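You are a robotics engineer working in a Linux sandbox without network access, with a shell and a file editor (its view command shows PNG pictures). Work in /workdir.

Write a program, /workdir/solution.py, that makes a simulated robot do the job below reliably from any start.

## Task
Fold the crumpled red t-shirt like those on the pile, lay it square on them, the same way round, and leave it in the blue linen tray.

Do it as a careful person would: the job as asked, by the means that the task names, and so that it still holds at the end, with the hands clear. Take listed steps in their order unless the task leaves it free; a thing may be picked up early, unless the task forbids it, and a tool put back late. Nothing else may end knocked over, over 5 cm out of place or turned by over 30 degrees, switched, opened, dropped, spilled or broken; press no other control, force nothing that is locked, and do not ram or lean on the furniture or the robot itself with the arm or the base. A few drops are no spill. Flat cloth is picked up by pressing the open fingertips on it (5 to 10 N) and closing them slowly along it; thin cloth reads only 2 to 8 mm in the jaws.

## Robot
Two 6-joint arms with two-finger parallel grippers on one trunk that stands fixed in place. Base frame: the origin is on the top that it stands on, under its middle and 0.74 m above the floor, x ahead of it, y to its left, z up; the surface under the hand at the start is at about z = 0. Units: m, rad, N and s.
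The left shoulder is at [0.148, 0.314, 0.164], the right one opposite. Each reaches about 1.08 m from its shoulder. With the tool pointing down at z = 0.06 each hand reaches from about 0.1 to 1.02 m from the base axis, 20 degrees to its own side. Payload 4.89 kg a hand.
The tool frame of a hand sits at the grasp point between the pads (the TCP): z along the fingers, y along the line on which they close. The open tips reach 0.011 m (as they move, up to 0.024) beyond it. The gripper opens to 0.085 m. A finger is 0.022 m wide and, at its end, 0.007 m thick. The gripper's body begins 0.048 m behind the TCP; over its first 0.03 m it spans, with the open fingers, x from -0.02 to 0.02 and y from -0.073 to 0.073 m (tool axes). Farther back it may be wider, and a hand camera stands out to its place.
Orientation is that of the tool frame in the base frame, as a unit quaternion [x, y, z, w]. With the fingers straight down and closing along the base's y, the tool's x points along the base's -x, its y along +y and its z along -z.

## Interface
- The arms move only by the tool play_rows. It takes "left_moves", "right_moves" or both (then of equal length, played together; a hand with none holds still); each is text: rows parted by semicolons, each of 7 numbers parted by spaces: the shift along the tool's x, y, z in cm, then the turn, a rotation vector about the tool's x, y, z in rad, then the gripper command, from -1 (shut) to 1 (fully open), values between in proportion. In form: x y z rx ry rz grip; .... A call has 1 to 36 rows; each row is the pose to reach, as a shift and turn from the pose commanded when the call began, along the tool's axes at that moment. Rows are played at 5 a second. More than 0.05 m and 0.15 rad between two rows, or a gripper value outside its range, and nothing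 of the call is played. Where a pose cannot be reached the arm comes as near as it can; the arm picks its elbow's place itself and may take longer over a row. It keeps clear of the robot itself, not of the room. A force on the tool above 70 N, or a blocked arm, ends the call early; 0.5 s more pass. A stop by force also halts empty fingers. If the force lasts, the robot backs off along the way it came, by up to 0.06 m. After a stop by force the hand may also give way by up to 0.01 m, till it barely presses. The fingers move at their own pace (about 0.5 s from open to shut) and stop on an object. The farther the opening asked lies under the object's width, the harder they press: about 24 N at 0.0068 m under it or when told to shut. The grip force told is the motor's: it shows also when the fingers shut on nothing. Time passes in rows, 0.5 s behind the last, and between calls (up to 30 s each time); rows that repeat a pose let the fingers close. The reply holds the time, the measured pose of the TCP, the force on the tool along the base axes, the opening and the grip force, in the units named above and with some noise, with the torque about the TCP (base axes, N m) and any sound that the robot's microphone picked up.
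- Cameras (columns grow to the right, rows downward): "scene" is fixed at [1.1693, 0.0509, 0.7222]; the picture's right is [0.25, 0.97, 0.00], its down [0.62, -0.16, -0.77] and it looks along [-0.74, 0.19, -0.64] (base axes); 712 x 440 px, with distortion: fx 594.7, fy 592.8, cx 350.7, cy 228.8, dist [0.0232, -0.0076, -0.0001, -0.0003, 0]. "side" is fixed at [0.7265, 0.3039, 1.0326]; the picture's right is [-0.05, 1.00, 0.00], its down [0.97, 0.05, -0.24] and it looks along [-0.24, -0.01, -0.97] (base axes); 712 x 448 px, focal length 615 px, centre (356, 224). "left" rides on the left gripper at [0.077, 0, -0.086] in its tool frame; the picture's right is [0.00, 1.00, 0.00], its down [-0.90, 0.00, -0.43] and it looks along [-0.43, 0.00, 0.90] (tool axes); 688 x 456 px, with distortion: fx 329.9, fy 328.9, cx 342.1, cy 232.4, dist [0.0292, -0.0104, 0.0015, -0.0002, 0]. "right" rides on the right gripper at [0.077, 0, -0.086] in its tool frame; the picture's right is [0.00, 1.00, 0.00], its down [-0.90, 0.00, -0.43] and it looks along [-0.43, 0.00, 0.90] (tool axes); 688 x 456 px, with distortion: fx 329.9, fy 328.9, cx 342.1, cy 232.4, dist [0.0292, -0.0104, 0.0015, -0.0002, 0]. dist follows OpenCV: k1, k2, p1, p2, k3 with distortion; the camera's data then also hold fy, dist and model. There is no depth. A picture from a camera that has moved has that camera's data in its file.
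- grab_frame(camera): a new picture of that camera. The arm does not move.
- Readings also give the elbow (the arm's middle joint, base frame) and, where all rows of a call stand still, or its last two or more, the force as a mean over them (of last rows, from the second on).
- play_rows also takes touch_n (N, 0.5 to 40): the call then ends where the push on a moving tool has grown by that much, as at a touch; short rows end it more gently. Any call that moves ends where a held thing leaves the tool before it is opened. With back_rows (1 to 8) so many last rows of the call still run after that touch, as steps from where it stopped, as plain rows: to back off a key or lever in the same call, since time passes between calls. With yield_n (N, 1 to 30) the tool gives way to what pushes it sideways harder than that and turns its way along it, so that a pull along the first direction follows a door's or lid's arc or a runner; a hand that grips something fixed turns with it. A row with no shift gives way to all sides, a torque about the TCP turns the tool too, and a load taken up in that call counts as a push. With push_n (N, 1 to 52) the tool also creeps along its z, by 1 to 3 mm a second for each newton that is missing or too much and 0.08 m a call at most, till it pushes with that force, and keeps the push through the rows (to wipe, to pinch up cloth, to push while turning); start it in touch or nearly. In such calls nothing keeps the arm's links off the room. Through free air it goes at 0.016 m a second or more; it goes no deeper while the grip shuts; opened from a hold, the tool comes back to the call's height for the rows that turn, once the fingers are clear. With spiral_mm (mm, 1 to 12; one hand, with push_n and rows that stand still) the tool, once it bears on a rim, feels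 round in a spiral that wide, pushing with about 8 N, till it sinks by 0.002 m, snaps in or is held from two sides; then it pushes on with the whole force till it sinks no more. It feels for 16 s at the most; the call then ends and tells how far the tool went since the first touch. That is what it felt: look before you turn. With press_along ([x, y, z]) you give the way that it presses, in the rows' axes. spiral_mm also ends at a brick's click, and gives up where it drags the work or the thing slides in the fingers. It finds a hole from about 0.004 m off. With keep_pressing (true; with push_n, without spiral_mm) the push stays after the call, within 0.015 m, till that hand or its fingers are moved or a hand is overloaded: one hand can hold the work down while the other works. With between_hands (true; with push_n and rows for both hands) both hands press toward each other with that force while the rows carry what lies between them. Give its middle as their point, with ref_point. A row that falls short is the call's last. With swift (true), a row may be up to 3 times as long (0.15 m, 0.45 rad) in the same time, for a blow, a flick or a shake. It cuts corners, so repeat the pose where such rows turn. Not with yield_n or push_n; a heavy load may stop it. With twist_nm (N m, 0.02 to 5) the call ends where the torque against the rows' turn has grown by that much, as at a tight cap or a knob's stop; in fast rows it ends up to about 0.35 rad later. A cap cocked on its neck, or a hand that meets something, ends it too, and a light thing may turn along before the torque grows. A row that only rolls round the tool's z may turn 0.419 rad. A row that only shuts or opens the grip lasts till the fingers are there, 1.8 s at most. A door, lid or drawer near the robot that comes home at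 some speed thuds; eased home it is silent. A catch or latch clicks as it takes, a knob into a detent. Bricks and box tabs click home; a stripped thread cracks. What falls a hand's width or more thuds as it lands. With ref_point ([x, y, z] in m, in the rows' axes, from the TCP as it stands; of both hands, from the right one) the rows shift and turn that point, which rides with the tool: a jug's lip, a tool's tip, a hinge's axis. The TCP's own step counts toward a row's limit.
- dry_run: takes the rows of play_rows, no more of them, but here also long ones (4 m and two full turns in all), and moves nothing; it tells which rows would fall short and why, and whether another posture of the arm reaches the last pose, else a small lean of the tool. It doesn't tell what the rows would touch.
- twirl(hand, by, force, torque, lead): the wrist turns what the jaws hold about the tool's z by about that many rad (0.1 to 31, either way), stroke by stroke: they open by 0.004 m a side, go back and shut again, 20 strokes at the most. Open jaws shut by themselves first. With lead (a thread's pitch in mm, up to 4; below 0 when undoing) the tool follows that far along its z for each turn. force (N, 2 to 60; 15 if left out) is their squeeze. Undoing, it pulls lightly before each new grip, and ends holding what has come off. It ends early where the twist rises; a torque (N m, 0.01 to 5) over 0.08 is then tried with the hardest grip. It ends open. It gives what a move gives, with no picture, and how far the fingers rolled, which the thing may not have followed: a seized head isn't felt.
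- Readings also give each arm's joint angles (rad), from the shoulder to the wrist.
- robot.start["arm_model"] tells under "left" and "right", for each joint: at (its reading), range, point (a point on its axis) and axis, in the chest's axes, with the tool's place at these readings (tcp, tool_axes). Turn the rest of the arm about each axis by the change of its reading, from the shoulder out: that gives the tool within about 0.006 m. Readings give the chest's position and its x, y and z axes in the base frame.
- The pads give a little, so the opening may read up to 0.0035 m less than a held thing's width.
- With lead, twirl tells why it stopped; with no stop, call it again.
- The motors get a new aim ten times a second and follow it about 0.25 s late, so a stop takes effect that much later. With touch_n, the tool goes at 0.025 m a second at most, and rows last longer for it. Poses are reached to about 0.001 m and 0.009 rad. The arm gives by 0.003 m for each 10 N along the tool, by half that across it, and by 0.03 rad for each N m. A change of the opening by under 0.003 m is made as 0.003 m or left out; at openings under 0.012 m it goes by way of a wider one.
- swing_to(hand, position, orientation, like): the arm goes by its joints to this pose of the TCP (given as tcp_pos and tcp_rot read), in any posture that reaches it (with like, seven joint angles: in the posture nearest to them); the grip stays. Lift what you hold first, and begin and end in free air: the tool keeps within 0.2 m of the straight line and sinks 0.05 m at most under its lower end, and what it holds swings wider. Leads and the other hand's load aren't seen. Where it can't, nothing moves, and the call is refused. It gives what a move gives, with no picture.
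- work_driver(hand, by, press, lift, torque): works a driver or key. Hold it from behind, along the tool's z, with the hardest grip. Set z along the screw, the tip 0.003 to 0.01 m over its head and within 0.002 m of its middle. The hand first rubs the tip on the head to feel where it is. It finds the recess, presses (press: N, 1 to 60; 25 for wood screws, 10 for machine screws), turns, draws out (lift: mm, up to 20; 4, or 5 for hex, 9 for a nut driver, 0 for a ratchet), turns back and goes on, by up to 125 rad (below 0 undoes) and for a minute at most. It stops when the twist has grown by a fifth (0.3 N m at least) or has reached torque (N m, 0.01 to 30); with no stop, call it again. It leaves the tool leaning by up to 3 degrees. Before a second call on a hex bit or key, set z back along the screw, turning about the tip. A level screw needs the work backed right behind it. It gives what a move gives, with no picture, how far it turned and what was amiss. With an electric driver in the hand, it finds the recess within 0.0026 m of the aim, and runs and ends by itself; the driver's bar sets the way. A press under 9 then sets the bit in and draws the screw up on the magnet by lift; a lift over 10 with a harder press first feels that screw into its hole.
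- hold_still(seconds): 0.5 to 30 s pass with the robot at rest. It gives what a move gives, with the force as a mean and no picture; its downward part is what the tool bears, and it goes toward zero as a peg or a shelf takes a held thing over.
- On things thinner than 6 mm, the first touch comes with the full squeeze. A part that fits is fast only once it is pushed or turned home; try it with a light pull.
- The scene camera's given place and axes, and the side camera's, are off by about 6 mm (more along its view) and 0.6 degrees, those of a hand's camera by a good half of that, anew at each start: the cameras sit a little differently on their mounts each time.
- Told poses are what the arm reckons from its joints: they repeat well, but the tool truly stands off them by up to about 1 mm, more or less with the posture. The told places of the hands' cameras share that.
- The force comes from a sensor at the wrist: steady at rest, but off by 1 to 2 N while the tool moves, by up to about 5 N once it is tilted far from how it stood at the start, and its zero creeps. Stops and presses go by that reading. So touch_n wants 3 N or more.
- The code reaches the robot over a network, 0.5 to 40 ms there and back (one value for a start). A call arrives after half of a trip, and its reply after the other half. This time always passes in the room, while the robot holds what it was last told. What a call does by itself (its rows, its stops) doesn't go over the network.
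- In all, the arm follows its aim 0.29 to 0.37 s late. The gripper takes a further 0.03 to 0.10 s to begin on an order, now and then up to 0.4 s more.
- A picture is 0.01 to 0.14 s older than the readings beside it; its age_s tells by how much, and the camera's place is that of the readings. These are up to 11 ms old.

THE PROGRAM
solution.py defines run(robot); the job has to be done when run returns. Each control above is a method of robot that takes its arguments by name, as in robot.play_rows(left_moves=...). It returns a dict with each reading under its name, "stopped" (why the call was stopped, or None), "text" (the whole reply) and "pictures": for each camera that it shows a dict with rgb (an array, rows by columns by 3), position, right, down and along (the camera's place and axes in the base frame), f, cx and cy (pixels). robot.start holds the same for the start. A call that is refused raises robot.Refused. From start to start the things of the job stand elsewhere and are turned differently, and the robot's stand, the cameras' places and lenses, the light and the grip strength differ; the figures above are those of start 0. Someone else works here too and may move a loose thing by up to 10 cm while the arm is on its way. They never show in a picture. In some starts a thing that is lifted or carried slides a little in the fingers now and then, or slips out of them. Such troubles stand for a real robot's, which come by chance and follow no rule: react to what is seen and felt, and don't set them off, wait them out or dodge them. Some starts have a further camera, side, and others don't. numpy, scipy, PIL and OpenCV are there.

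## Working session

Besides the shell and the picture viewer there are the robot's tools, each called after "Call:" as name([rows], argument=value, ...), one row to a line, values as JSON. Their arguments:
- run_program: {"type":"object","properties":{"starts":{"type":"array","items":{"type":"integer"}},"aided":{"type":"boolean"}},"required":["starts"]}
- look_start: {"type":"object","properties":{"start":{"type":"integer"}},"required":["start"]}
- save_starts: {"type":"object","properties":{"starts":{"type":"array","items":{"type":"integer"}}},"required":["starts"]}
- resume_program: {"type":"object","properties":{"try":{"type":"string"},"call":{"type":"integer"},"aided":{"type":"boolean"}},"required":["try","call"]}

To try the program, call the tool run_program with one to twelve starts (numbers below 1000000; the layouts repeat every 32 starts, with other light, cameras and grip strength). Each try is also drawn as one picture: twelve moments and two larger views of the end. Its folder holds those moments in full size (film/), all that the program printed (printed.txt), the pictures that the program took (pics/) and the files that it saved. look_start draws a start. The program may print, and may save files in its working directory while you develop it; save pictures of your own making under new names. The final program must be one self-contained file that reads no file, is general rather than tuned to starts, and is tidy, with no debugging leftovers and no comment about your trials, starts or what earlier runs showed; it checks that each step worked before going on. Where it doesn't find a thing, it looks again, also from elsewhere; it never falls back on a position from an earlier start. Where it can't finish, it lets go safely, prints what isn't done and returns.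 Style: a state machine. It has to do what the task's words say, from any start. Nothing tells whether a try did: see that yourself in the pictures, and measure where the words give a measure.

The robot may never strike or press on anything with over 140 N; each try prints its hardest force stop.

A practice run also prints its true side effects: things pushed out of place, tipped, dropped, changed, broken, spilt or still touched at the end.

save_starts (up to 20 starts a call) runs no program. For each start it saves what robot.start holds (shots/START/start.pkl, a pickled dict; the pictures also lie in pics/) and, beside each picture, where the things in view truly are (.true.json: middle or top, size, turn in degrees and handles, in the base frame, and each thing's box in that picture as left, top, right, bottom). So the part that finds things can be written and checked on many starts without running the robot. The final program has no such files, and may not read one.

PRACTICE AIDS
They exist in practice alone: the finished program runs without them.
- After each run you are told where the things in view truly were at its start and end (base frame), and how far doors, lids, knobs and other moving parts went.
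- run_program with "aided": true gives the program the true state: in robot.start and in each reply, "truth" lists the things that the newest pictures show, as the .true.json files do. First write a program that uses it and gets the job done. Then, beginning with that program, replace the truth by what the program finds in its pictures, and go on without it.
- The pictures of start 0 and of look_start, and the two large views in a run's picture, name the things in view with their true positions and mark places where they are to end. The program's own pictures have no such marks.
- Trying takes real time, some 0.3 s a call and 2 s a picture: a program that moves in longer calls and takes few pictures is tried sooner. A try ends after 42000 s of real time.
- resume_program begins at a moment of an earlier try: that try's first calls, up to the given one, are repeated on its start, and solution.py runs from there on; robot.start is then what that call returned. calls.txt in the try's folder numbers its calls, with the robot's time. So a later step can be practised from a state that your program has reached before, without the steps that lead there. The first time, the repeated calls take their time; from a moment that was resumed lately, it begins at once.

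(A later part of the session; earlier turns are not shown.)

```bash
cd /workdir && cat src/c_job.py
```

```text
# ---------------------------------------------------------------- where and how to lay the shirt

DIAGONAL = 0.7
COLLAR_PART = 0.375
HOVER = 0.1
FAST, CARRY, DRAPE, SLOW = 0.55, 0.33, 0.24, 0.15
HANG_PLACE = np.array([0.48, 0.0])
CAMERA = np.array([0.077, 0, -0.086 - FINGERTIP])
PLACES = Frame(*(lambda x, y, angle: (np.c_[x.ravel(), y.ravel()], angle.ravel()))(
    *np.meshgrid(np.arange(0.1, 0.85, 0.02), np.arange(-0.45, 0.55, 0.02), np.arange(-24, 24) * PI / 24)))

# The ways of the hands as they let the shirt down: speed, distance back from the last place, height.
TUCK_PATH = [(CARRY, 0, 0.53), (DRAPE, 0.13, 0.4), (DRAPE, 0.387, 0.22), (DRAPE, 0.25, 0.21), (DRAPE, 0.12, 0.075),
             (SLOW, 0.03, 0.03), (0.1, 0, 0.015)]
PILE_PATH = [(CARRY, 0.365, 0.385), (SLOW, 0.33, 0.325), (DRAPE, 0.135, 0.165), (DRAPE, 0.06, 0.06), (0.1, 0, 0.025)]
SWEEP = 0.035

# How a held shirt comes to lie: the hands' speed and places at each stage, the way that they draw it,
# the points that it then covers, and how far the opened fingers stroke on.
Layout = namedtuple("Layout", "stages way cover sweep")
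# A layout put somewhere, the places at which the hands take the shirt for it, and a name for that hold.
Option = namedtuple("Option", "cost layout frame points hold", defaults=[None, None])


def ramp(value, easy, limit):
    share = (value - easy) / (limit - easy)
    return np.where(share > 1, np.inf, np.clip(share, 0, 1) ** 2)


def reach_effort(hand, point, height=0.0):
    """A rough cost of having a hand at a place."""
    own, other = (length(point - BASES[h][:2]) for h in (hand, OTHER[hand]))
    return (ramp(np.hypot(own, max(height - 0.16, 0)), 0.85, 1.04) + ramp(own, 0.34, 0.24)
            + ramp(other, 0.33, 0.2) + ramp(length(point), 0.3, 0.14))


def effort(left, right, heights=(0.0, 0.0)):
    """A rough cost of having both hands at places."""
    crossed = np.abs(wrap(bearing(left - right) - bearing((left + right) / 2 + [0.3, 0]) - PI / 2))
    return sum(map(reach_effort, HANDS, (left, right), heights)) + ramp(crossed, 0.7, 2.2)


def either_way(*pairs):
    """The cost of taking both hands through pairs of places, whichever hand takes which."""
    return np.minimum(sum(effort(a, b) for a, b in pairs), sum(effort(b, a) for a, b in pairs))


def drawn_flat(ends, way, depth, cover):
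    """The layout of a shirt that hangs by two points and is drawn over the table until they are at their ends."""
    leads = {hand: end @ unit(way) - min(e @ unit(way) for e in ends.values()) for hand, end in ends.items()}
    path = [(CARRY, depth + 0.05, depth + 0.04, PI / 2), (CARRY, 0.88 * depth, 0.66 * depth, 1.0),
            (0.38, 0.42 * depth, 0.29 * depth, 0.5), (0.3, 0.06, 0.035, 0.1), (SLOW, 0, 0.01, 0)]
    return Layout([(speed, {hand: np.array([*(ends[hand] + (leads[hand] * (math.cos(slope) - 1) - back) * unit(way)),
                                            height + leads[hand] * math.sin(slope)]) for hand in HANDS})
                   for speed, back, height, slope in path], way, cover, 0.0)


def draped(ends, way, path, cover, ground=0.0):
    """The layout of a shirt that hangs by a crease and is let down along a path."""
    return Layout([(speed, {hand: np.array([*(ends[hand] - back * unit(way)), ground + height]) for hand in HANDS})
                   for speed, back, height in path], way, cover, SWEEP)


def rough_layouts(span):
    """The layouts of a shirt that is held by any two points."""
    depth = np.interp(span, [0.5, 0.72], [0.62, 0.47])
    cover = cover_points(np.array([[0, span / 2], [0, -span / 2], [-depth, -0.17], [-depth, 0.17]]))
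    return [drawn_flat({"left": np.array([0, y]), "right": np.array([0, -y])}, 0.0, depth, cover)
            for y in (span / 2, -span / 2)]


def flat_layout(corners):
    """The layout of a shirt that is held by both corners of its hem, or by those of one side."""
    (_, side), (_, other) = corners.values()
    way, depth = (side * PI / 2, 0.56) if side == other else (PI, 0.63)
    return drawn_flat({hand: grasp_place(corner) for hand, corner in corners.items()}, way, depth, COVER)


def crease_places(side):
    """Where a flat shirt is pinched on the line along which one side goes under."""
    return np.array([[INSET, side * SIDE_FOLD], [SHOULDER - INSET, side * SIDE_FOLD]])


def tuck_layout(hands, side, span):
    """The layout of a shirt that is held at the hem and at a shoulder, and comes to lie with both sides under."""
    ends = np.array([[INSET, side * (SIDE_FOLD - 0.024)], [INSET + span + 0.008, side * (SIDE_FOLD - 0.024)]])
    return draped(dict(zip(hands, ends)), side * PI / 2, TUCK_PATH, cover_points(STRIP))


def waist_places():
    """Where the strip is pinched on the line along which its hem goes under."""
    x, y = SHIRT_LENGTH - COLLAR_PART, SIDE_FOLD - INSET
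    return {"left": np.array([x, -y]), "right": np.array([x, y])}


def pile_layout(span):
    """The layout, in the pile's frame, of the strip that is held at its waist."""
    ends = np.array([[PILE_HALF[0] - 0.023, span / 2 + 0.004]]) * [[1, 1], [1, -1]]
    return draped(dict(zip(HANDS, ends)), 0.0, PILE_PATH, cover_points(PILE_OUTLINE), PILE_TOP)


def stage_effort(points, frames):
    return effort(*(frames.world(points[hand]) for hand in HANDS), [points[hand][2] for hand in HANDS])


def placements(layout, room, goal):
    """Options of frames in which the shirt could be laid out, the best first."""
    def kept(frames, cost):
        return Frame(frames.origin[cost < np.inf], frames.angle[cost < np.inf]), cost[cost < np.inf]

    way, across = unit(layout.way), unit(layout.way + PI / 2)
    last = layout.stages[-1][1]
    farthest = min((points for _, points in layout.stages), key=lambda points: points["left"][:2] @ way)
    frames = PLACES.moved(-layout.cover.mean(0))
    frames, cost = kept(frames, stage_effort(last, frames))
    for end in last.values():
        cost += ramp(room.free(frames.world(end)), 0.06, 0.02)
        cost += ramp(room.off_tray(frames.world(end[:2] - 0.1 * way)), 0.06, 0.02)
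    frames, cost = kept(frames, cost + stage_effort(farthest, frames))
    spread = (layout.cover - farthest["left"][:2]) @ across
    curtain = frames.world(farthest["left"][:2] + np.linspace(spread.min(), spread.max(), 9)[:, None, None] * across)
    cost += 3 * ramp(off_robot(curtain).min(0), 0.16, 0.06) + ramp(room.off_counter(curtain).min(0), 0.15, 0.05)
    frames, cost = kept(frames, cost)
    points = frames.world(layout.cover[:, None])
    off = (room.on_table(points) < 0).mean(0)
    cost += 3 * ramp(off, 0, 0.3) + 5 * off
    cost += 3 * ramp(room.off_tray(points).min(0), 0.04, -0.03) + 3 * ramp(off_robot(points).min(0), 0.05, 0)
    frames, cost = kept(frames, cost)
    cost += goal(frames)
    return [Option(cost[k], layout, Frame(frames.origin[k], frames.angle[k]))
            for k in np.argsort(cost)[:36:3] if cost[k] < np.inf]


def trail_lines(hand, room):
    """Frames along whose x a hand could trail the shirt, whose far end comes to lie a little past their origin."""
    start, end = PLACES.world([-0.08, 0]), PLACES.world([0.7, 0])
    cost = reach_effort(hand, start, 0.82) + ramp(room.on_table(start), 0.08, -0.03) + ramp(-end[:, 0], -0.35, -0.15)
    cost += ramp(room.on_table(end), 0.05, -0.25) + 4 * ramp(room.off_tray(PLACES.world([0.47, 0])), 0.2, 0.04)
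    for x in (0.02, 0.3):
        cost += effort(**{hand: end, OTHER[hand]: PLACES.world([x, 0])}) / 2
    for x in (-0.02, 0.14, 0.3):
        cost += 2 * ramp(room.free(PLACES.world([x, 0])), 0.15, 0.04)
    for x in (0.4, 0.55, 0.7):
        cost += ramp(off_robot(PLACES.world([x, 0])), 0.22, 0.1)
    return [Frame(PLACES.origin[k], PLACES.angle[k]) for k in np.argsort(cost)[:30:2] if cost[k] < np.inf]


def pair_step(speed, left, right, grip=SHUT, leans=ANY_LEAN, pause=0.0):
    """A step of both hands, which head along the line between them."""
    yaw = wrap(bearing(np.subtract(left, right)), PI / 2)
    return Step(speed, {"left": Aim(left, yaw, grip, leans), "right": Aim(right, yaw, grip, leans)}, pause)


def lifted(points, height):
    return {hand: np.array([*point[:2], height]) for hand, point in points.items()}


def descent(points, height=0.003):
    """Steps that bring the half open fingers of both hands down on two places."""
    return [pair_step(speed, **lifted(points, z), grip=AJAR, leans=BOTH_TIPS_DOWN)
            for speed, z in [(FAST, height + HOVER), (0.25, height + 0.025), (0.08, height)]]


def spaced(middle, angle, span, height):
    return lifted({"left": middle + unit(angle) * span / 2, "right": middle - unit(angle) * span / 2}, height)


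def carry_steps(points, middle, target, clearance):
    """Steps that lift two held points above the middle of the cloth and swing them round to above a target."""
    (start, line), (end, final) = (((p["left"] + p["right"])[:2] / 2, (p["left"] - p["right"])[:2])
                                   for p in (points, target))
    first, last = wrap(bearing(line), PI / 2), wrap(bearing(final), PI / 2)
    route = [(start + 0.4 * (middle - start), first, 0.3)]
    route += [(middle + share * (end - middle), first + share * (last - first), 1) for share in np.linspace(0, 1, 4)]
    steps = []
    for centre, angle, rise in route:
        ends = spaced(centre, angle, length(line) + rise * (length(final) - length(line)), 0)
        for hand in HANDS:
            ends[hand][2] = (1 - rise) * points[hand][2] + rise * (target[hand][2] + clearance)
        steps.append(pair_step(CARRY, **ends))
    return steps


def lay_legs(points, middle, layout, frame):
    """Legs that take the held shirt out, let it down and let go of it."""
    stages = [(speed, {hand: np.array([*frame.world(p), p[2]]) for hand, p in ends.items()})
              for speed, ends in layout.stages]
    steps = [pair_step(speed, **ends) for speed, ends in stages]
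    way = np.array([*unit(frame.angle + layout.way), 0])
    let_go = [pair_step(speed, **{hand: end + ahead * way + rise * UP for hand, end in stages[-1][1].items()},
                        grip=AJAR, pause=pause)
              for speed, ahead, rise, pause in [(SLOW, 0, 0, 0.35), (0.1, layout.sweep, 0, 0),
                                                (CARRY, layout.sweep, 0.11, 0)]]
    carry = carry_steps(points, middle, stages[0][1], 0.05 if layout.stages[-1][1]["left"][2] < PILE_TOP else 0.03)
    return carry + [steps[0]._replace(speed=0.12, pause=0.2)], steps[1:], let_go


def push_ways(tray, axis, distance, gap):
    """Ways to set the open fingertips beside the tray and push it along one of its axes.

    On its left the hand leans over the tray, as the counter overhangs there.
    """
    way = np.eye(2)[axis] * np.sign(distance)
    lean, slant, aside = (0.35, 0.24, 0.02) if way[1] < 0 else (-0.12, -0.1, 0)
    side = Frame(tray.world([aside, 0] - way * (TRAY_HALF[axis] + 0.011)), tray.angle + bearing(way))
    low = 0.002 + 0.011 * abs(math.sin(lean))

    def at(speed, ahead, height, turn):
        place = side.world([ahead + slant * height - 0.011 * math.sin(lean), 0])
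        aim = Aim([*place, height - 0.011], side.angle + turn, OPEN, np.array([[-lean * math.cos(turn), 0]]))
        return Step(speed, {"left": aim})

    end = abs(distance)
    return [([at(FAST, -0.008, 0.19, turn), at(0.25, -gap, 0.055, turn)], [at(0.1, -gap, low, turn)],
             [at(0.1, end, low, turn), at(0.1, end - 0.02, low + 0.004, turn), at(0.3, end - 0.03, 0.19, turn)])
            for turn in (0, PI)]


def camera_aim(place, target, yaw):
    """The aim that puts a hand's camera at a place, with a target in the part of its picture that is clear."""
    offset = Frame(place[:2], yaw).local(target)
    lean = math.atan2(length(offset), place[2]) * unit(bearing(offset)) + [-0.22, 0]
    point = place - attitude(np.array([[0, 0, 0, yaw, *lean]])).apply(CAMERA)[0]
    return Aim(point, yaw, OPEN, lean[None])


def rest_aim(hand):
    return Aim(BASES[hand] + [0.34, 0, 0.26], 0.0, OPEN)


# ---------------------------------------------------------------- the job

class Job:
    """The state machine: each state does one step and returns the next state."""

    def __init__(self, robot):
        self.robot = robot
        fixed = [p["position"] for name, p in robot.start["pictures"].items() if name not in HANDS]
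        self.room = Room(fixed)
        self.arms = Arms(robot, self.room)
        self.home = self.pile = None
        self.cloth = self.shirt = self.laid = self.waist = None
        self.holder = self.line = self.span = None
        self.expected = HANG_PLACE
        self.corners, self.holds = {}, []
        self.trailings = self.misses = 0

    # ------------------------------------------------------------ looking

    def look(self, targets, height, keep=()):
        """Views from above some targets, one for each hand named; the other hand rests or keeps still."""
        for pull, drop, turn in itertools.product((0, 0.08, 0.16, 0.26), (0, 0.07), (PI / 2, 2.3, 0.5)):
            aims = {hand: rest_aim(hand) for hand in HANDS if hand not in keep}
            for hand, target in targets.items():
                outward = target - BASES[hand][:2]
                place = target - unit(bearing(outward)) * pull * np.sign(length(outward) - 0.4)
                aims[hand] = camera_aim(np.array([*place, height - drop]), target, turn * np.sign(BASES[hand][1]))
            try:
                self.arms.go(Step(FAST, aims), period=2 * PI)
            except NoWay:
                continue
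            return [View(self.robot.grab_frame(camera=hand)["pictures"][hand], hand, self.arms) for hand in targets]
        raise NoWay("there is no place to look from")

    def look_around(self, centre, height=0.68, spread=0.17):
        centre = np.clip(centre, [0.3, -0.25], [0.7, 0.3])
        return self.look({"left": centre + [0, spread], "right": centre - [0, spread]}, height)

    def see_cloth(self, height=0.68, spread=0.17):
        """Looks where the shirt is expected, and again from above what shows of it if that is not all."""
        views = self.look_around(self.expected, height, spread)
        for centre in ([0.35, 0.2], [0.6, -0.15], None):
            try:
                self.cloth = Cloth(views, self.room)
                if self.cloth.hidden < 0.0005 or centre is None:
                    break
                centre = (self.cloth.centre + centre) / 2
            except Trouble:
                if centre is None:
                    raise
            views += self.look_around(centre)
        self.expected = self.cloth.centre
        return self.cloth

    def see_tray(self):
        """Finds the tray and its pile from straight above."""
        for height in (0.62, 0.7, 0.55):
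            views = self.look({"left": self.room.tray.origin}, height)
            tray, seen = find_tray(views)
            self.room.tray = Frame(tray.origin, wrap(2 * tray.angle, 2 * self.room.tray.angle) / 2)
            if seen > 0.95:
                break
< truncated lines 295-355 >
...                         room=self.room.for_pushing())
            self.arms.follow(approach)
            if self.arms.follow(sink, touch_n=6):
                gap += 0.006 if self.arms.point("left")[2] < TRAY_RIM else -0.006
                self.arms.go(Step(SLOW, {"left": self.arms.here("left", self.arms.backward("left", 0.12))}),
                             room=self.room.for_pushing())
                continue
            self.arms.follow(push)
            self.room.tray = tray.moved(np.eye(2)[axis] * error[axis])
        raise Trouble("the tray does not go where it is pushed")

    # ------------------------------------------------------------ what makes a place good for the next step

    def diagonal_goal(self, frames):
        """A doubled shirt should have each end of its fold, and the corner opposite, where the hands can take them."""
        sides = [(frames.world([0, y * self.span / 2]), frames.world([-0.42, y * 0.12])) for y in (-1, 1)]
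        return sum(np.minimum(3 * ramp(self.room.free(far), 0.05, -0.05) + 2 * either_way((end, far)), 8)
                   for end, far in sides)

    def open_goal(self, frames):
        """A shirt that is only spread should have the corners of a side where the hands can take them."""
        sides = [[frames.world(grasp_place((kind, side))) for kind in ("hem", "sleeve")] for side in (1, -1)]
        return 10 + sum(np.minimum(either_way(pair) + sum(ramp(self.room.free(p), 0.05, 0.015) for p in pair), 4)
                        for pair in sides)

    def tuck_goal(self, frames, sides):
        """A flat shirt should have one of some sides on the bare table, where the hands can take it."""
        costs = []
        for side in sides:
            places = [frames.world(place) for place in crease_places(side)]
            cost = either_way(places) + sum(2 * ramp(self.room.free(place), 0.07, 0.02) for place in places)
            rim = frames.world((HALF_OUTLINE * [1, side])[:, None])
            costs.append(cost + np.minimum(ramp(self.room.free(rim), 0.02, -0.05), 1).sum(0))
        return np.min(costs, 0)

    def docks(self, strips):
        """Places right of its own to which the tray could be pushed, and the cost of each beside some strips."""
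        docks = [self.home.moved([0, -shift]) for shift in np.arange(0, 0.33, 0.03)]
        far_end = pile_layout(2 * (SIDE_FOLD - INSET)).stages[-1][1]
        rim = np.array([strips.world(point) for point in rim_points(STRIP, 0.1)])
        return docks, np.array([8 * sum(reach_effort(hand, dock.world(far_end[hand])) for hand in HANDS) + 0.05 * k
                                + 0.5 * (k > 0) + 3 * ramp(outside_box(dock.local(rim), TRAY_HALF).min(0), 0.07, 0.01)
                                for k, dock in enumerate(docks)])

    def strip_goal(self, frames):
        """A strip should lie on the table beside the docked tray, with its waist where the hands can take it."""
        cost = effort(**{hand: frames.world(place) for hand, place in waist_places().items()})
        cost += 3 * ramp(self.room.on_table(frames.world(STRIP[:, None])).min(0), 0.03, -0.12)
        return cost + self.docks(frames)[1].min(0)

    # ------------------------------------------------------------ states

    def survey(self):
        """Finds the table, the tray and the pile."""
        views = self.look_around(np.array([0.45, 0.05]), 0.72, 0.24)
        try:
            self.room.tray = find_tray(views)[0]
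        except Trouble:
            views += self.look_around(np.array([0.3, 0.3])) + self.look_around(np.array([0.6, -0.2]))
            self.room.tray = find_tray(views)[0]
        above = self.see_tray()
        self.pile = find_pile(above, self.room.tray)
        self.room.tray = self.home = Frame(self.room.tray.origin, wrap(2 * self.room.tray.angle, 2 * self.pile.angle) / 2)
        self.room.table, self.room.table_half = find_table(views + above, self.home)
        try:
            self.cloth = Cloth(views + above, self.room)
        except Trouble:
            return self.assess
        self.expected = self.cloth.centre
        return self.pull_out if self.cloth.area < 0.12 else self.assess

    def assess(self):
        """Looks how the shirt lies and chooses what to do with it."""
        cloth = self.see_cloth()
        laid, self.laid = self.laid, None
        self.shirt, likeness = cloth.match(OUTLINE, np.arange(12) * PI / 6) if cloth.area > 0.2 else (None, 0)
        if likeness > (0.8 if laid is None or self.holds[-1] == "diagonal" else 0.7):
            self.corners = {name: cloth.grasp_near(self.shirt.world(place), self.shirt.angle + way, 0.12)
                            for name, (place, way) in CORNERS.items()}
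            return self.tuck if cloth.face_up else self.spread
        self.corners = cloth.as_laid(laid) if laid is not None else {}
        return self.spread if len(self.corners) > 1 else self.pull_out

    def pull_out(self):
        """Pinches a tip of the heap and lifts it."""
        if self.cloth.area < 0.12:
            self.see_cloth(0.5, 0.13)
        tips = [(self.cloth.grasp_near(tip, way, 0.01), way) for tip, way in self.cloth.tips()]
        tips = [(place, way) for place, way in tips if self.room.free(place) > 0.01]
        for (place, way), hand in itertools.product(tips[self.misses % 3:] + tips, HANDS[::-1]):
            down = [Step(speed, {hand: Aim([*place, z], way, AJAR, BOTH_TIPS_DOWN)})
                    for speed, z in [(FAST, 0.15), (0.25, 0.03), (0.08, 0.003)]]
            down[0].aims[OTHER[hand]] = rest_aim(OTHER[hand])
            rise = [Step(CARRY, {hand: Aim([*(place + self.cloth.centre) / 2, 0.3], way, SHUT)})]
            try:
                approach, rise = self.arms.plan(down, rise, twists=(0, -0.5, 0.5, -1, 1))[1]
            except NoWay:
                continue
            self.arms.follow(approach)
            self.arms.pinch([hand])
            self.holder, self.trailings = hand, 0
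            self.arms.follow(rise)
            return self.trail
        raise NoWay("no tip of the shirt is in reach")

    def trail(self):
        """Hangs the shirt from one hand and trails it on the table, so that its lowest corner ends farthest off."""
        arms, hand = self.arms, self.holder
        for line in trail_lines(hand, self.room):
            yaw = bearing(line.world([0.3, 0]) - BASES[hand][:2])
            steps = [Step(CARRY, {hand: Aim([*line.world([x, 0]), z], yaw, SHUT)}, pause)
                     for x, z, pause in [(-0.08, 0.82, 0.6), (0.3, 0.52, 0), (0.6, 0.3, 0), (0.7, 0.27, 0)]]
            steps[0].aims[OTHER[hand]] = rest_aim(OTHER[hand])
            try:
                leg = arms.plan(steps, twists=(0, -0.8, 0.8, PI / 2), loose=[hand])[1][0]
            except NoWay:
                continue
            arms.follow(leg)
            self.line = line
            self.trailings += 1
            return self.take_far_end
        raise NoWay("there is no room to trail the shirt")

    def take_far_end(self):
        """Takes the trailing end with the free hand and stretches the shirt between the hands."""
        arms, line, hand = self.arms, self.line, OTHER[self.holder]
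        cloth = Cloth(self.look({hand: line.world([0.16, 0])}, 0.6, keep=[self.holder]), self.room)
        tip = cloth.rim[(cloth.rim @ line.x).argmin()]
        if sample(cloth.clear, tip - 0.02 * line.x) < 0.5:
            raise Trouble("the shirt's far end is not in sight")
        held = {self.holder: arms.point(self.holder), hand: np.array([*cloth.grasp_near(tip, line.angle + PI, 0.01), 0])}
        span = min(length(held["left"] - held["right"]) + 0.05, 0.74)
        hopeful = span > 0.6 or self.trailings > 2
        down = [Step(step.speed, {hand: step.aims[hand]}) for step in descent(held)]
        hang = carry_steps(held, HANG_PLACE, spaced(HANG_PLACE, PI / 2, span if hopeful else 0.3, 0.62), 0)
        approach, hang = arms.plan(down, hang, twists=(0, -0.8, 0.8, PI / 2), loose=[self.holder])[1]
        arms.follow(approach)
        arms.pinch([hand])
        arms.follow(hang)
        if hopeful:
            self.span = self.stretch(0.82) - 0.025
            if self.span > DIAGONAL or self.trailings > 2:
                return self.lay_open
            arms.go(pair_step(CARRY, **spaced(HANG_PLACE, PI / 2, 0.3, 0.7)))
        arms.release([self.holder], rise=0)
        self.holder = hand
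        return self.trail

    def lay_open(self):
        """Lays the shirt down from the two corners by which it is stretched."""
        options = [option._replace(hold="diagonal") for layout in rough_layouts(self.span)
                   for option in placements(layout, self.room, self.diagonal_goal)]
        if not self.lay(options, HANG_PLACE):
            raise NoWay("there is no room to lay the shirt out")
        return self.assess

    def spread(self):
        """Takes the shirt by the hem or by one side and draws it flat, face up if that can be done."""
        places = {name: p for name, p in self.corners.items() if p is not None and self.room.free(p) > 0.008}
        options = []
        for names, mirror in itertools.product(itertools.permutations(places, 2), (1, -1)):
            (kind, side), (other_kind, other_side) = names
            hold = "side" if side == other_side else "hem" if kind == other_kind == "hem" else None
            points = dict(zip(HANDS, (places[name] for name in names)))
            cost = effort(**points) + 3 * self.holds[-2:].count(hold)
            if hold and cost < np.inf:
                layout = flat_layout({hand: (kind, side * mirror) for hand, (kind, side) in zip(HANDS, names)})
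                smooth = [-side * mirror] if hold == "side" else [1, -1]
                found = []
                if self.cloth.face_up == (mirror > 0):
                    found = placements(layout, self.room, lambda frames: self.tuck_goal(frames, smooth))
                options += [option._replace(cost=cost + option.cost + 0.3 * rank, points=points, hold=hold)
                            for rank, option in enumerate(found or placements(layout, self.room, self.open_goal))]
        middle = np.clip(self.cloth.centre, HANG_PLACE - [0.06, 0.2], HANG_PLACE + 0.1)
        return self.assess if self.lay(options, middle, (0, -0.7, 0.7, PI / 2)) else self.pull_out

    def tuck(self):
        """Lifts the flat shirt by the crease of one side and lets it down in a zigzag, with both sides under."""
        cloth, options = self.cloth, []
        for side in (1, -1):
            rim = np.vstack([[(0, 0.03)], HALF_OUTLINE]) * [1, side]
            rim = np.vstack([np.linspace(a, b, 4, endpoint=False) for a, b in zip(rim, rim[1:])])
            shirt, misfit = cloth.align(self.shirt, rim)
            rough = np.nanmean(np.minimum(misfit, 0.03))
            if not rough < 0.009 or length(shirt.local(GRID[cloth.print].mean(0)) - PRINT) > 0.035:
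                continue
            y = side * SIDE_FOLD
            ends = [0.1 - cloth.edge(shirt, (0.1, y), (-1, 0)) + INSET, 0.5 + cloth.edge(shirt, (0.5, y), (1, 0)) - INSET]
            places = [shirt.world([x, y]) for x in ends]
            for hands in (HANDS, HANDS[::-1]):
                points = dict(zip(hands, places))
                cost = effort(**points) + 500 * rough
                if cost < np.inf and min(map(self.room.free, places)) > 0.008:
                    options += [option._replace(cost=cost + option.cost + 0.3 * rank, points=points, hold="crease")
                                for rank, option in enumerate(placements(
                                    tuck_layout(hands, side, ends[1] - ends[0]), self.room, self.strip_goal))]
        return self.measure if self.lay(options, cloth.centre, (0, -0.3, 0.3)) else self.spread

    def measure(self):
        """Checks the strip and finds the ends of its waist."""
        self.laid = None
        cloth = self.see_cloth(0.58, 0.14)
        self.shirt, likeness = cloth.match(STRIP, [self.shirt.angle])
        shirt = self.shirt
        waist = 0.55 + np.mean([cloth.edge(shirt, (0.55, y), (1, 0)) for y in (-0.07, 0.07)]) - COLLAR_PART + 0.005
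        edges = np.array([[side * cloth.edge(shirt, (x, 0), (0, side)) for side in (-1, 1)] for x in (waist, 0.42, 0.56)])
        if likeness < 0.85 or not cloth.face_up:
            raise Trouble("the sides are not tucked under neatly")
        self.waist = dict(zip(HANDS, shirt.world([[waist, edges[0, 0] + INSET], [waist, edges[0, 1] - INSET]])))
        return self.fetch_tray

    def fetch_tray(self):
        """Brings the tray to where both hands can reach across it."""
        docks, costs = self.docks(self.shirt)
        self.pile = find_pile(self.move_tray(docks[costs.argmin()].origin), self.room.tray)
        return self.place

    def place(self):
        """Lifts the strip by its waist and lets it down on the pile, collar first, with the hem under."""
        layout = pile_layout(length(self.waist["left"] - self.waist["right"]))
        if not self.lay([Option(0, layout, self.pile, self.waist, "waist")], self.cloth.centre, (0, -0.3, 0.3)):
            raise NoWay("the arms cannot take the strip to the pile")
        return self.check

    def check(self):
        """Looks whether the shirt lies square on the pile."""
        self.look({"left": self.pile.origin}, 0.6)
        return self.finish

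    def finish(self):
        """Puts the tray back and takes the hands away."""
        if length(self.room.tray.origin - self.home.origin) > 0.022:
            self.move_tray(self.home.origin)
        self.arms.go(Step(FAST, {hand: rest_aim(hand) for hand in HANDS}), period=2 * PI)
        return None

    def recover(self):
        """Puts down what the hands still hold and begins again with a look."""
        arms = self.arms
        self.misses += 1
        self.laid = None
        if arms.holding and max(arms.point(hand)[2] for hand in arms.holding) > 0.15:
            hand = max(arms.holding, key=lambda h: arms.point(h)[2])
            free = OTHER[hand]
            arms.release([free], rise=0)
            cost = reach_effort(hand, PLACES.origin, 0.6) - 20 * self.room.free(PLACES.origin)
            self.expected = PLACES.origin[cost.argmin()]
            route = [(*arms.point(hand)[:2], 0.6), (*self.expected, 0.65), (*self.expected, 0.16)]
            steps = [Step(CARRY, {hand: Aim(point, arms.pose[hand][YAW], SHUT)}) for point in route]
            steps[0].aims[free] = rest_aim(free)
            arms.go(*steps)
        arms.release()
        return self.assess if self.room.table is not None else self.survey


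def run(robot):
    job = Job(robot)
    state = job.survey
    for _ in range(80):
        try:
            state = state()
        except Trouble as trouble:
            print(f"{state.__name__}: {trouble}")
            if job.misses >= 12:
                break
            state = job.recover
        if state is None:
            return
    print("not done: the shirt is not folded on the pile")
```

```bash
cd /workdir && sed -n 1,380p src_v1/c_job.py
```

```text
# ---------------------------------------------------------------- where to work

SIDE_FOLD = PILE_HALF[1]
CROSS_FOLD = SHIRT_LENGTH - 2 * PILE_HALF[0]
DIAGONAL = 0.7
HOVER = 0.1
FAST, CARRY, SLOW = 0.55, 0.33, 0.15
HANG_PLACE = np.array([0.48, 0.0])
CAMERA = np.array([0.077, 0, -0.086 - FINGERTIP])
PLACES = Frame(*(lambda x, y, angle: (np.c_[x.ravel(), y.ravel()], angle.ravel()))(
    *np.meshgrid(np.arange(0.1, 0.85, 0.02), np.arange(-0.45, 0.55, 0.02), np.arange(-24, 24) * PI / 24)))

# How the held shirt comes to lie: the two held points, the way that the hands draw it, how far it
# trails behind them and what it covers.
Layout = namedtuple("Layout", "ends way depth cover")


def ramp(value, easy, limit):
    share = (value - easy) / (limit - easy)
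    return np.where(share > 1, np.inf, np.clip(share, 0, 1) ** 2)


def reach_effort(hand, point, height=0.0):
    """A rough cost of having a hand at a place."""
    own, other = (length(point - BASES[h][:2]) for h in (hand, OTHER[hand]))
    return (ramp(np.hypot(own, max(height - 0.16, 0)), 0.85, 1.04) + ramp(own, 0.34, 0.24)
            + ramp(other, 0.33, 0.2) + ramp(length(point), 0.25, 0.13))


def effort(left, right, heights=(0.0, 0.0)):
    """A rough cost of having both hands at places."""
    crossed = np.abs(wrap(bearing(left - right) - bearing((left + right) / 2 + [0.3, 0]) - PI / 2))
    return sum(map(reach_effort, HANDS, (left, right), heights)) + ramp(crossed, 0.7, 2.2)


def either_way(*pairs):
    """The cost of taking both hands through pairs of places, whichever hand takes which."""
    return np.minimum(sum(effort(a, b) for a, b in pairs), sum(effort(b, a) for a, b in pairs))


def mirrored(point, axis, at):
    point = np.array(point, float)
    point[axis] = 2 * at - point[axis]
    return point


def folded_outline(side, hem):
    """The outline with one side folded in, from the collar to a line across the body."""
    rest = OUTLINE[5:] * [1, side]
    rest[-1, 0] = hem
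    return np.vstack([[(hem, side * SIDE_FOLD), (0.643, side * SIDE_FOLD)], rest])


def half_folded(side):
    """Points on the outline of the shirt with one side folded in and the hem brought up."""
    return np.array([(CROSS_FOLD, 0.143), (CROSS_FOLD, -0.05), (CROSS_FOLD, -0.242), (0.53, -0.355), (0.5, 0.143)]) * [1, side]


def hem_places(side):
    return np.array([[INSET, side * (SIDE_FOLD - INSET)], [INSET, -side * 0.2]])


def edge_places(side):
    return np.array([[0.59, side * (SIDE_FOLD - 0.012)], [CROSS_FOLD + 0.018, side * (SIDE_FOLD - 0.012)]])


def fold_effort(shirt, side, room, dock):
    """A rough cost of folding a shirt that lies flat on its face, beginning with one side."""
    flap = [grasp_place((kind, side)) for kind in ("hem", "sleeve")]
    over = [mirrored(p, 1, side * SIDE_FOLD) for p in flap]
    hem, edge = hem_places(side), edge_places(side)
    raised = [mirrored(p, 0, CROSS_FOLD) for p in hem]
    flap, over, hem, raised, edge = ([shirt.world(p) for p in pair] for pair in (flap, over, hem, raised, edge))
    cost = either_way(flap, over) + either_way(hem, raised) + (side > 0)
    for point in flap + hem + edge:
        cost = cost + 2 * ramp(room.free(point), 0.08, 0.015)
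    for point in [(SHIRT_LENGTH, 0.07), (SHIRT_LENGTH, -0.07), (0.64, -side * SIDE_FOLD)]:
        cost = cost + 2 * ramp(room.free(shirt.world(point)), 0.06, 0.0)
    for point in half_folded(side):
        cost = cost + 2 * ramp(outside_box(dock.local(shirt.world(point)), TRAY_HALF), 0.07, 0.0)
    return cost + effort(**dict(zip(drape_hands(dock), edge)))


def drape_effort(dock):
    """A rough cost of having the hands over both ends of the pile's far side."""
    ends = dock.world([[-0.1, 0.18], [0.17, 0.18]])
    return sum(reach_effort(hand, end, 0.33) for hand, end in zip(drape_hands(dock), ends))


def drape_hands(dock):
    """The hands that carry the collar's end and the fold's end of the shirt to the pile."""
    return HANDS if dock.x[1] < -0.35 else HANDS[::-1]


def held_places(layout, back, height, slope):
    """Where the hands are, some way back from their last places, while the cloth below them has that slope."""
    way = unit(layout.way)
    leads = {hand: end @ way - min(e @ way for e in layout.ends.values()) for hand, end in layout.ends.items()}
    return {hand: np.array([*(layout.ends[hand] + (leads[hand] * (math.cos(slope) - 1) - back) * way),
                            height + leads[hand] * math.sin(slope)]) for hand in HANDS}


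def placements(layout, room, goal):
    """Frames in which the shirt could be laid out, with their costs, the best first."""
    def kept(frames, cost):
        return Frame(frames.origin[cost < np.inf], frames.angle[cost < np.inf]), cost[cost < np.inf]

    left, right = held_places(layout, layout.depth + 0.05, layout.depth + 0.04, PI / 2).values()
    frames = PLACES.moved(-layout.cover.mean(0))
    cost = effort(**{hand: frames.world(end) for hand, end in layout.ends.items()})
    cost += effort(frames.world(left), frames.world(right), (left[2], right[2]))
    frames, cost = kept(frames, cost)
    for end in layout.ends.values():
        cost += ramp(room.free(frames.world(end)), 0.06, 0.02)
        cost += ramp(room.off_tray(frames.world(end - 0.1 * unit(layout.way))), 0.06, 0.02)
    across = unit(layout.way + PI / 2)
    spread = (layout.cover - right[:2]) @ across
    curtain = frames.world(right[:2] + np.linspace(spread.min(), spread.max(), 9)[:, None, None] * across)
    cost += 3 * ramp(off_robot(curtain).min(0), 0.16, 0.06) + ramp(room.off_counter(curtain).min(0), 0.15, 0.05)
    frames, cost = kept(frames, cost + goal(frames))
    points = frames.world(layout.cover[:, None])
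    off = (room.on_table(points) < 0).mean(0)
    cost += 3 * ramp(off, 0, 0.3) + 5 * off
    cost += 3 * ramp(room.off_tray(points).min(0), 0.04, -0.03) + 3 * ramp(off_robot(points).min(0), 0.05, 0)
    return [(cost[k], Frame(frames.origin[k], frames.angle[k])) for k in np.argsort(cost)[:40] if cost[k] < np.inf]


def trail_lines(hand, room):
    """Frames along whose x a hand could trail the shirt, whose far end comes to lie a little past their origin."""
    start, end = PLACES.world([-0.08, 0]), PLACES.world([0.7, 0])
    cost = reach_effort(hand, start, 0.82) + ramp(room.on_table(start), 0.08, -0.03) + ramp(-end[:, 0], -0.35, -0.15)
    cost += ramp(room.on_table(end), 0.05, -0.25) + 4 * ramp(room.off_tray(PLACES.world([0.47, 0])), 0.2, 0.04)
    for x in (0.02, 0.3):
        cost += effort(**{hand: end, OTHER[hand]: PLACES.world([x, 0])}) / 2
    for x in (-0.02, 0.14, 0.3):
        cost += 2 * ramp(room.free(PLACES.world([x, 0])), 0.15, 0.04)
    for x in (0.4, 0.55, 0.7):
        cost += ramp(off_robot(PLACES.world([x, 0])), 0.22, 0.1)
    return [Frame(PLACES.origin[k], PLACES.angle[k]) for k in np.argsort(cost)[:30:2] if cost[k] < np.inf]


def flat_layout(corners):
    """The layout of a shirt that is held by both corners of its hem, or by those of one side."""
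    (_, side), (_, other) = corners.values()
    way, depth = (side * PI / 2, 0.55) if side == other else (PI, 0.65)
    return Layout({hand: grasp_place(corner) for hand, corner in corners.items()}, way, depth, COVER)


def rough_layouts(span):
    """The layouts of a shirt that is held by any two points."""
    depth = np.interp(span, [0.5, 0.72], [0.62, 0.47])
    cover = cover_points(np.array([[0, span / 2], [0, -span / 2], [-depth, -0.17], [-depth, 0.17]]))
    return [Layout({"left": np.array([0, y]), "right": np.array([0, -y])}, 0.0, depth, cover)
            for y in (span / 2, -span / 2)]


def pair_step(speed, left, right, grip=SHUT, leans=ANY_LEAN, pause=0.0):
    """A step of both hands, which head along the line between them."""
    yaw = wrap(bearing(np.subtract(left, right)), PI / 2)
    return Step(speed, {"left": Aim(left, yaw, grip, leans), "right": Aim(right, yaw, grip, leans)}, pause)


def lifted(points, height):
    return {hand: np.array([*point[:2], height]) for hand, point in points.items()}


def descent(points, height=0.003):
    """Steps that bring the half open fingers of both hands down on two places."""
    return [pair_step(speed, **lifted(points, z), grip=AJAR, leans=BOTH_TIPS_DOWN)
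            for speed, z in [(FAST, height + HOVER), (0.25, height + 0.025), (0.08, height)]]


def spaced(middle, angle, span, height):
    return lifted({"left": middle + unit(angle) * span / 2, "right": middle - unit(angle) * span / 2}, height)


def swing(points, target, heights):
    """Steps that carry two held points to a target in a turn about their middle."""
    (a, u), (b, v) = (((p["left"] + p["right"])[:2] / 2, (p["left"] - p["right"])[:2]) for p in (points, target))
    start, end = wrap(bearing(u), PI / 2), wrap(bearing(v), PI / 2)
    return [pair_step(CARRY, **spaced(a + (b - a) * share, start + (end - start) * share,
                                      length(u) + (length(v) - length(u)) * share, height))
            for share, height in heights]


def lay_steps(points, layout, frame):
    """Steps that take the hanging shirt out, let it down and draw it flat."""
    depth, steps = layout.depth, []
    for speed, *stage in [(CARRY, depth + 0.05, depth + 0.04, PI / 2), (CARRY, 0.88 * depth, 0.66 * depth, 1.0),
                          (0.38, 0.42 * depth, 0.29 * depth, 0.5), (0.3, 0.06, 0.035, 0.1), (SLOW, 0, 0.008, 0)]:
        ends = {hand: np.array([*frame.world(p), p[2]]) for hand, p in held_places(layout, *stage).items()}
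        if steps:
            steps.append(pair_step(speed, **ends))
        else:
            steps = swing(points, ends, [(share, depth + 0.08) for share in (0.02, 0.33, 0.66)])
            steps.append(pair_step(speed, **ends, pause=0.4))
    return steps


def arc_steps(points, targets, rise, height):
    """Steps that turn two pinched points over to their targets in low arcs."""
    steps = []
    for angle in np.linspace(0, PI, 7)[1:]:
        ends = {hand: np.array([*(p + (targets[hand] - p) * (1 - math.cos(angle)) / 2),
                                height + rise * length(targets[hand] - p) * math.sin(angle)])
                for hand, p in points.items()}
        steps.append(pair_step(SLOW if angle > 3 else 0.28, **ends))
    return steps


def drape_steps(points, collar_hand, side, pile, beyond):
    """Steps that lift the half folded shirt by its folded side and let it down on the pile in a zigzag.

    beyond tells how much farther the shirt goes past the collar's hand than past the other one.
    """
    span = length(points["left"] - points["right"])
    order = 1 if collar_hand == "right" else -1

    def over(across, height):
        return spaced(pile.world([beyond / 2, -side * across]), pile.angle + (order < 0) * PI, span + 0.01,
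                      PILE_TOP + height)

    steps = swing(points, over(-0.08, 0.52), [(0.05, 0.2), (0.15, 0.45), (0.4, 0.57), (0.7, 0.57)])
    for speed, across, height, pause in [(CARRY, -0.08, 0.52, 1.0), (0.2, 0.18, 0.29, 0.2), (0.2, 0.02, 0.18, 0),
                                         (0.2, -0.09, 0.07, 0), (0.1, -0.125, 0.022, 0)]:
        steps.append(pair_step(speed, **over(across, height), pause=pause))
    return steps


def push_ways(tray, axis, distance):
    """Ways to set the open fingertips beside the tray and push it along one of its axes.

    On its left the hand leans over the tray, as the counter overhangs there.
    """
    way = np.eye(2)[axis] * np.sign(distance)
    lean, slant, aside = (0.35, 0.24, 0.02) if way[1] < 0 else (-0.12, -0.1, 0)
    side = Frame(tray.world([aside, 0] - way * (TRAY_HALF[axis] + 0.011)), tray.angle + bearing(way))
    low = 0.002 + 0.011 * abs(math.sin(lean))

    def at(speed, ahead, height, turn):
        place = side.world([ahead + slant * height - 0.011 * math.sin(lean), 0])
        aim = Aim([*place, height - 0.011], side.angle + turn, OPEN, np.array([[-lean * math.cos(turn), 0]]))
        return Step(speed, {"left": aim})

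    end = abs(distance)
    return [([at(FAST, -0.008, 0.19, turn), at(0.25, -0.008, 0.075, turn)], [at(0.1, -0.008, low, turn)],
             [at(0.1, end, low, turn), at(0.1, end - 0.02, low + 0.004, turn), at(0.3, end - 0.03, 0.19, turn)])
            for turn in (0, PI)]


def camera_aim(place, target, yaw):
    """The aim that puts a hand's camera at a place, with a target in the part of its picture that is clear."""
    offset = Frame(place[:2], yaw).local(target)
    lean = math.atan2(length(offset), place[2]) * unit(bearing(offset)) + [-0.22, 0]
    point = place - attitude(np.array([[0, 0, 0, yaw, *lean]])).apply(CAMERA)[0]
    return Aim(point, yaw, OPEN, lean[None])


def rest_aim(hand):
    return Aim(BASES[hand] + [0.34, 0, 0.26], 0.0, OPEN)


# ---------------------------------------------------------------- the job

class Job:
    """The state machine: each state does one step and returns the next state."""

    def __init__(self, robot):
        self.robot = robot
        fixed = [p["position"] for name, p in robot.start["pictures"].items() if name not in HANDS]
        self.room = Room(fixed)
        self.arms = Arms(robot, self.room)
        self.home = self.dock = self.parking = self.pile = None
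        self.cloth = self.shirt = self.side = self.laid = None
        self.expected = HANG_PLACE
        self.holds = []
        self.misses = 0

    # ------------------------------------------------------------ looking

    def look(self, targets, height, keep=()):
        """Views from above some targets, one for each hand named; the other hand rests or keeps still."""
        for pull, drop, turn in itertools.product((0, 0.08, 0.16, 0.26), (0, 0.07), (PI / 2, 2.3, 0.5)):
            aims = {hand: rest_aim(hand) for hand in HANDS if hand not in keep}
            for hand, target in targets.items():
                outward = target - BASES[hand][:2]
                place = target - unit(bearing(outward)) * pull * np.sign(length(outward) - 0.4)
                aims[hand] = camera_aim(np.array([*place, height - drop]), target, turn * np.sign(BASES[hand][1]))
            try:
                self.arms.go(Step(FAST, aims), period=2 * PI)
            except NoWay:
                continue
            return [View(self.robot.grab_frame(camera=hand)["pictures"][hand], hand, self.arms) for hand in targets]
        raise NoWay("there is no place to look from")

    def look_around(self, centre, height=0.68, spread=0.17):
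        centre = np.clip(centre, [0.3, -0.25], [0.7, 0.3])
        return self.look({"left": centre + [0, spread], "right": centre - [0, spread]}, height)

    def see_cloth(self, height=0.68, spread=0.17):
        """Looks where the shirt is expected, and again from above what shows of it if that is not all."""
        views = self.look_around(self.expected, height, spread)
        for centre in ([0.35, 0.2], [0.6, -0.15], None):
            try:
                self.cloth = Cloth(views, self.room)
                if self.cloth.hidden < 0.0005 or centre is None:
                    break
                centre = (self.cloth.centre + centre) / 2
            except Trouble:
                if centre is None:
                    raise
            views += self.look_around(centre)
        self.expected = self.cloth.centre
        return self.cloth

    def see_tray(self):
        """Finds the tray and its pile from straight above."""
        for height in (0.62, 0.7, 0.55):
            views = self.look({"left": self.room.tray.origin}, height)
            tray, seen = find_tray(views)
            self.room.tray = Frame(tray.origin, wrap(2 * tray.angle, 2 * self.room.tray.angle) / 2)
            if seen > 0.95:
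                break
        return views

    # ------------------------------------------------------------ handling

    def first_way(self, ways, **options):
        """The cheapest of some ways to make a move, each given as legs of steps."""
        best = (np.inf,)
        for legs in ways:
            try:
                cost, planned = self.arms.plan(*legs, **options)
            except NoWay:
                continue
            if cost < best[0]:
                best = cost, planned
        if len(best) == 1:
            raise NoWay("the arms cannot make the move")
        return best[1]

    def plan_turn(self, places, targets, rise, height):
        """The legs that bring the hands to two places and then fold these over to two targets."""
        if min(self.room.free(place) for place in places) < 0.003:
            raise NoWay("a place to pinch is not on the bare table")
        ways = [(descent(dict(zip(order, places))),
                 arc_steps(dict(zip(order, places)), dict(zip(order, targets)), rise, height))
                for order in (HANDS, HANDS[::-1])]
        return self.first_way(ways, twists=(0, -0.6, 0.6, PI / 2))

    def plan_side_fold(self, side):
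        places = [self.corners[kind, side] for kind in ("hem", "sleeve")]
        if any(place is None for place in places):
            raise NoWay("a corner of that side does not show")
        targets = [self.shirt.world(mirrored(self.shirt.local(p), 1, side * SIDE_FOLD)) for p in places]
        return self.plan_turn(places, targets, 0.27, 0.012)

    def plan_cross_fold(self, places, fold):
        targets = [mirrored(place, 0, fold) for place in places]
        return self.plan_turn(self.shirt.world(places), self.shirt.world(targets), 0.3, 0.018)

    def plan_drape(self, grasps, side, pile, beyond):
        order = drape_hands(self.dock)
        points = dict(zip(order, grasps))
        return self.first_way([(descent(points, 0.008), drape_steps(points, order[0], side, pile, beyond))],
                              twists=(0, -0.5, 0.5))

    def can_fold(self, side):
        """Whether the arms can do all the folding where the shirt lies now."""
        tray = self.room.tray
        if outside_box(self.dock.local(self.shirt.world(half_folded(side))), TRAY_HALF).min() < 0:
            return False
        try:
            self.plan_side_fold(side)
            self.plan_cross_fold(hem_places(side), CROSS_FOLD)
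            self.room.tray = self.dock
            self.plan_drape(self.shirt.world(edge_places(side)), side, self.dock, 0.067)
        except NoWay:
```

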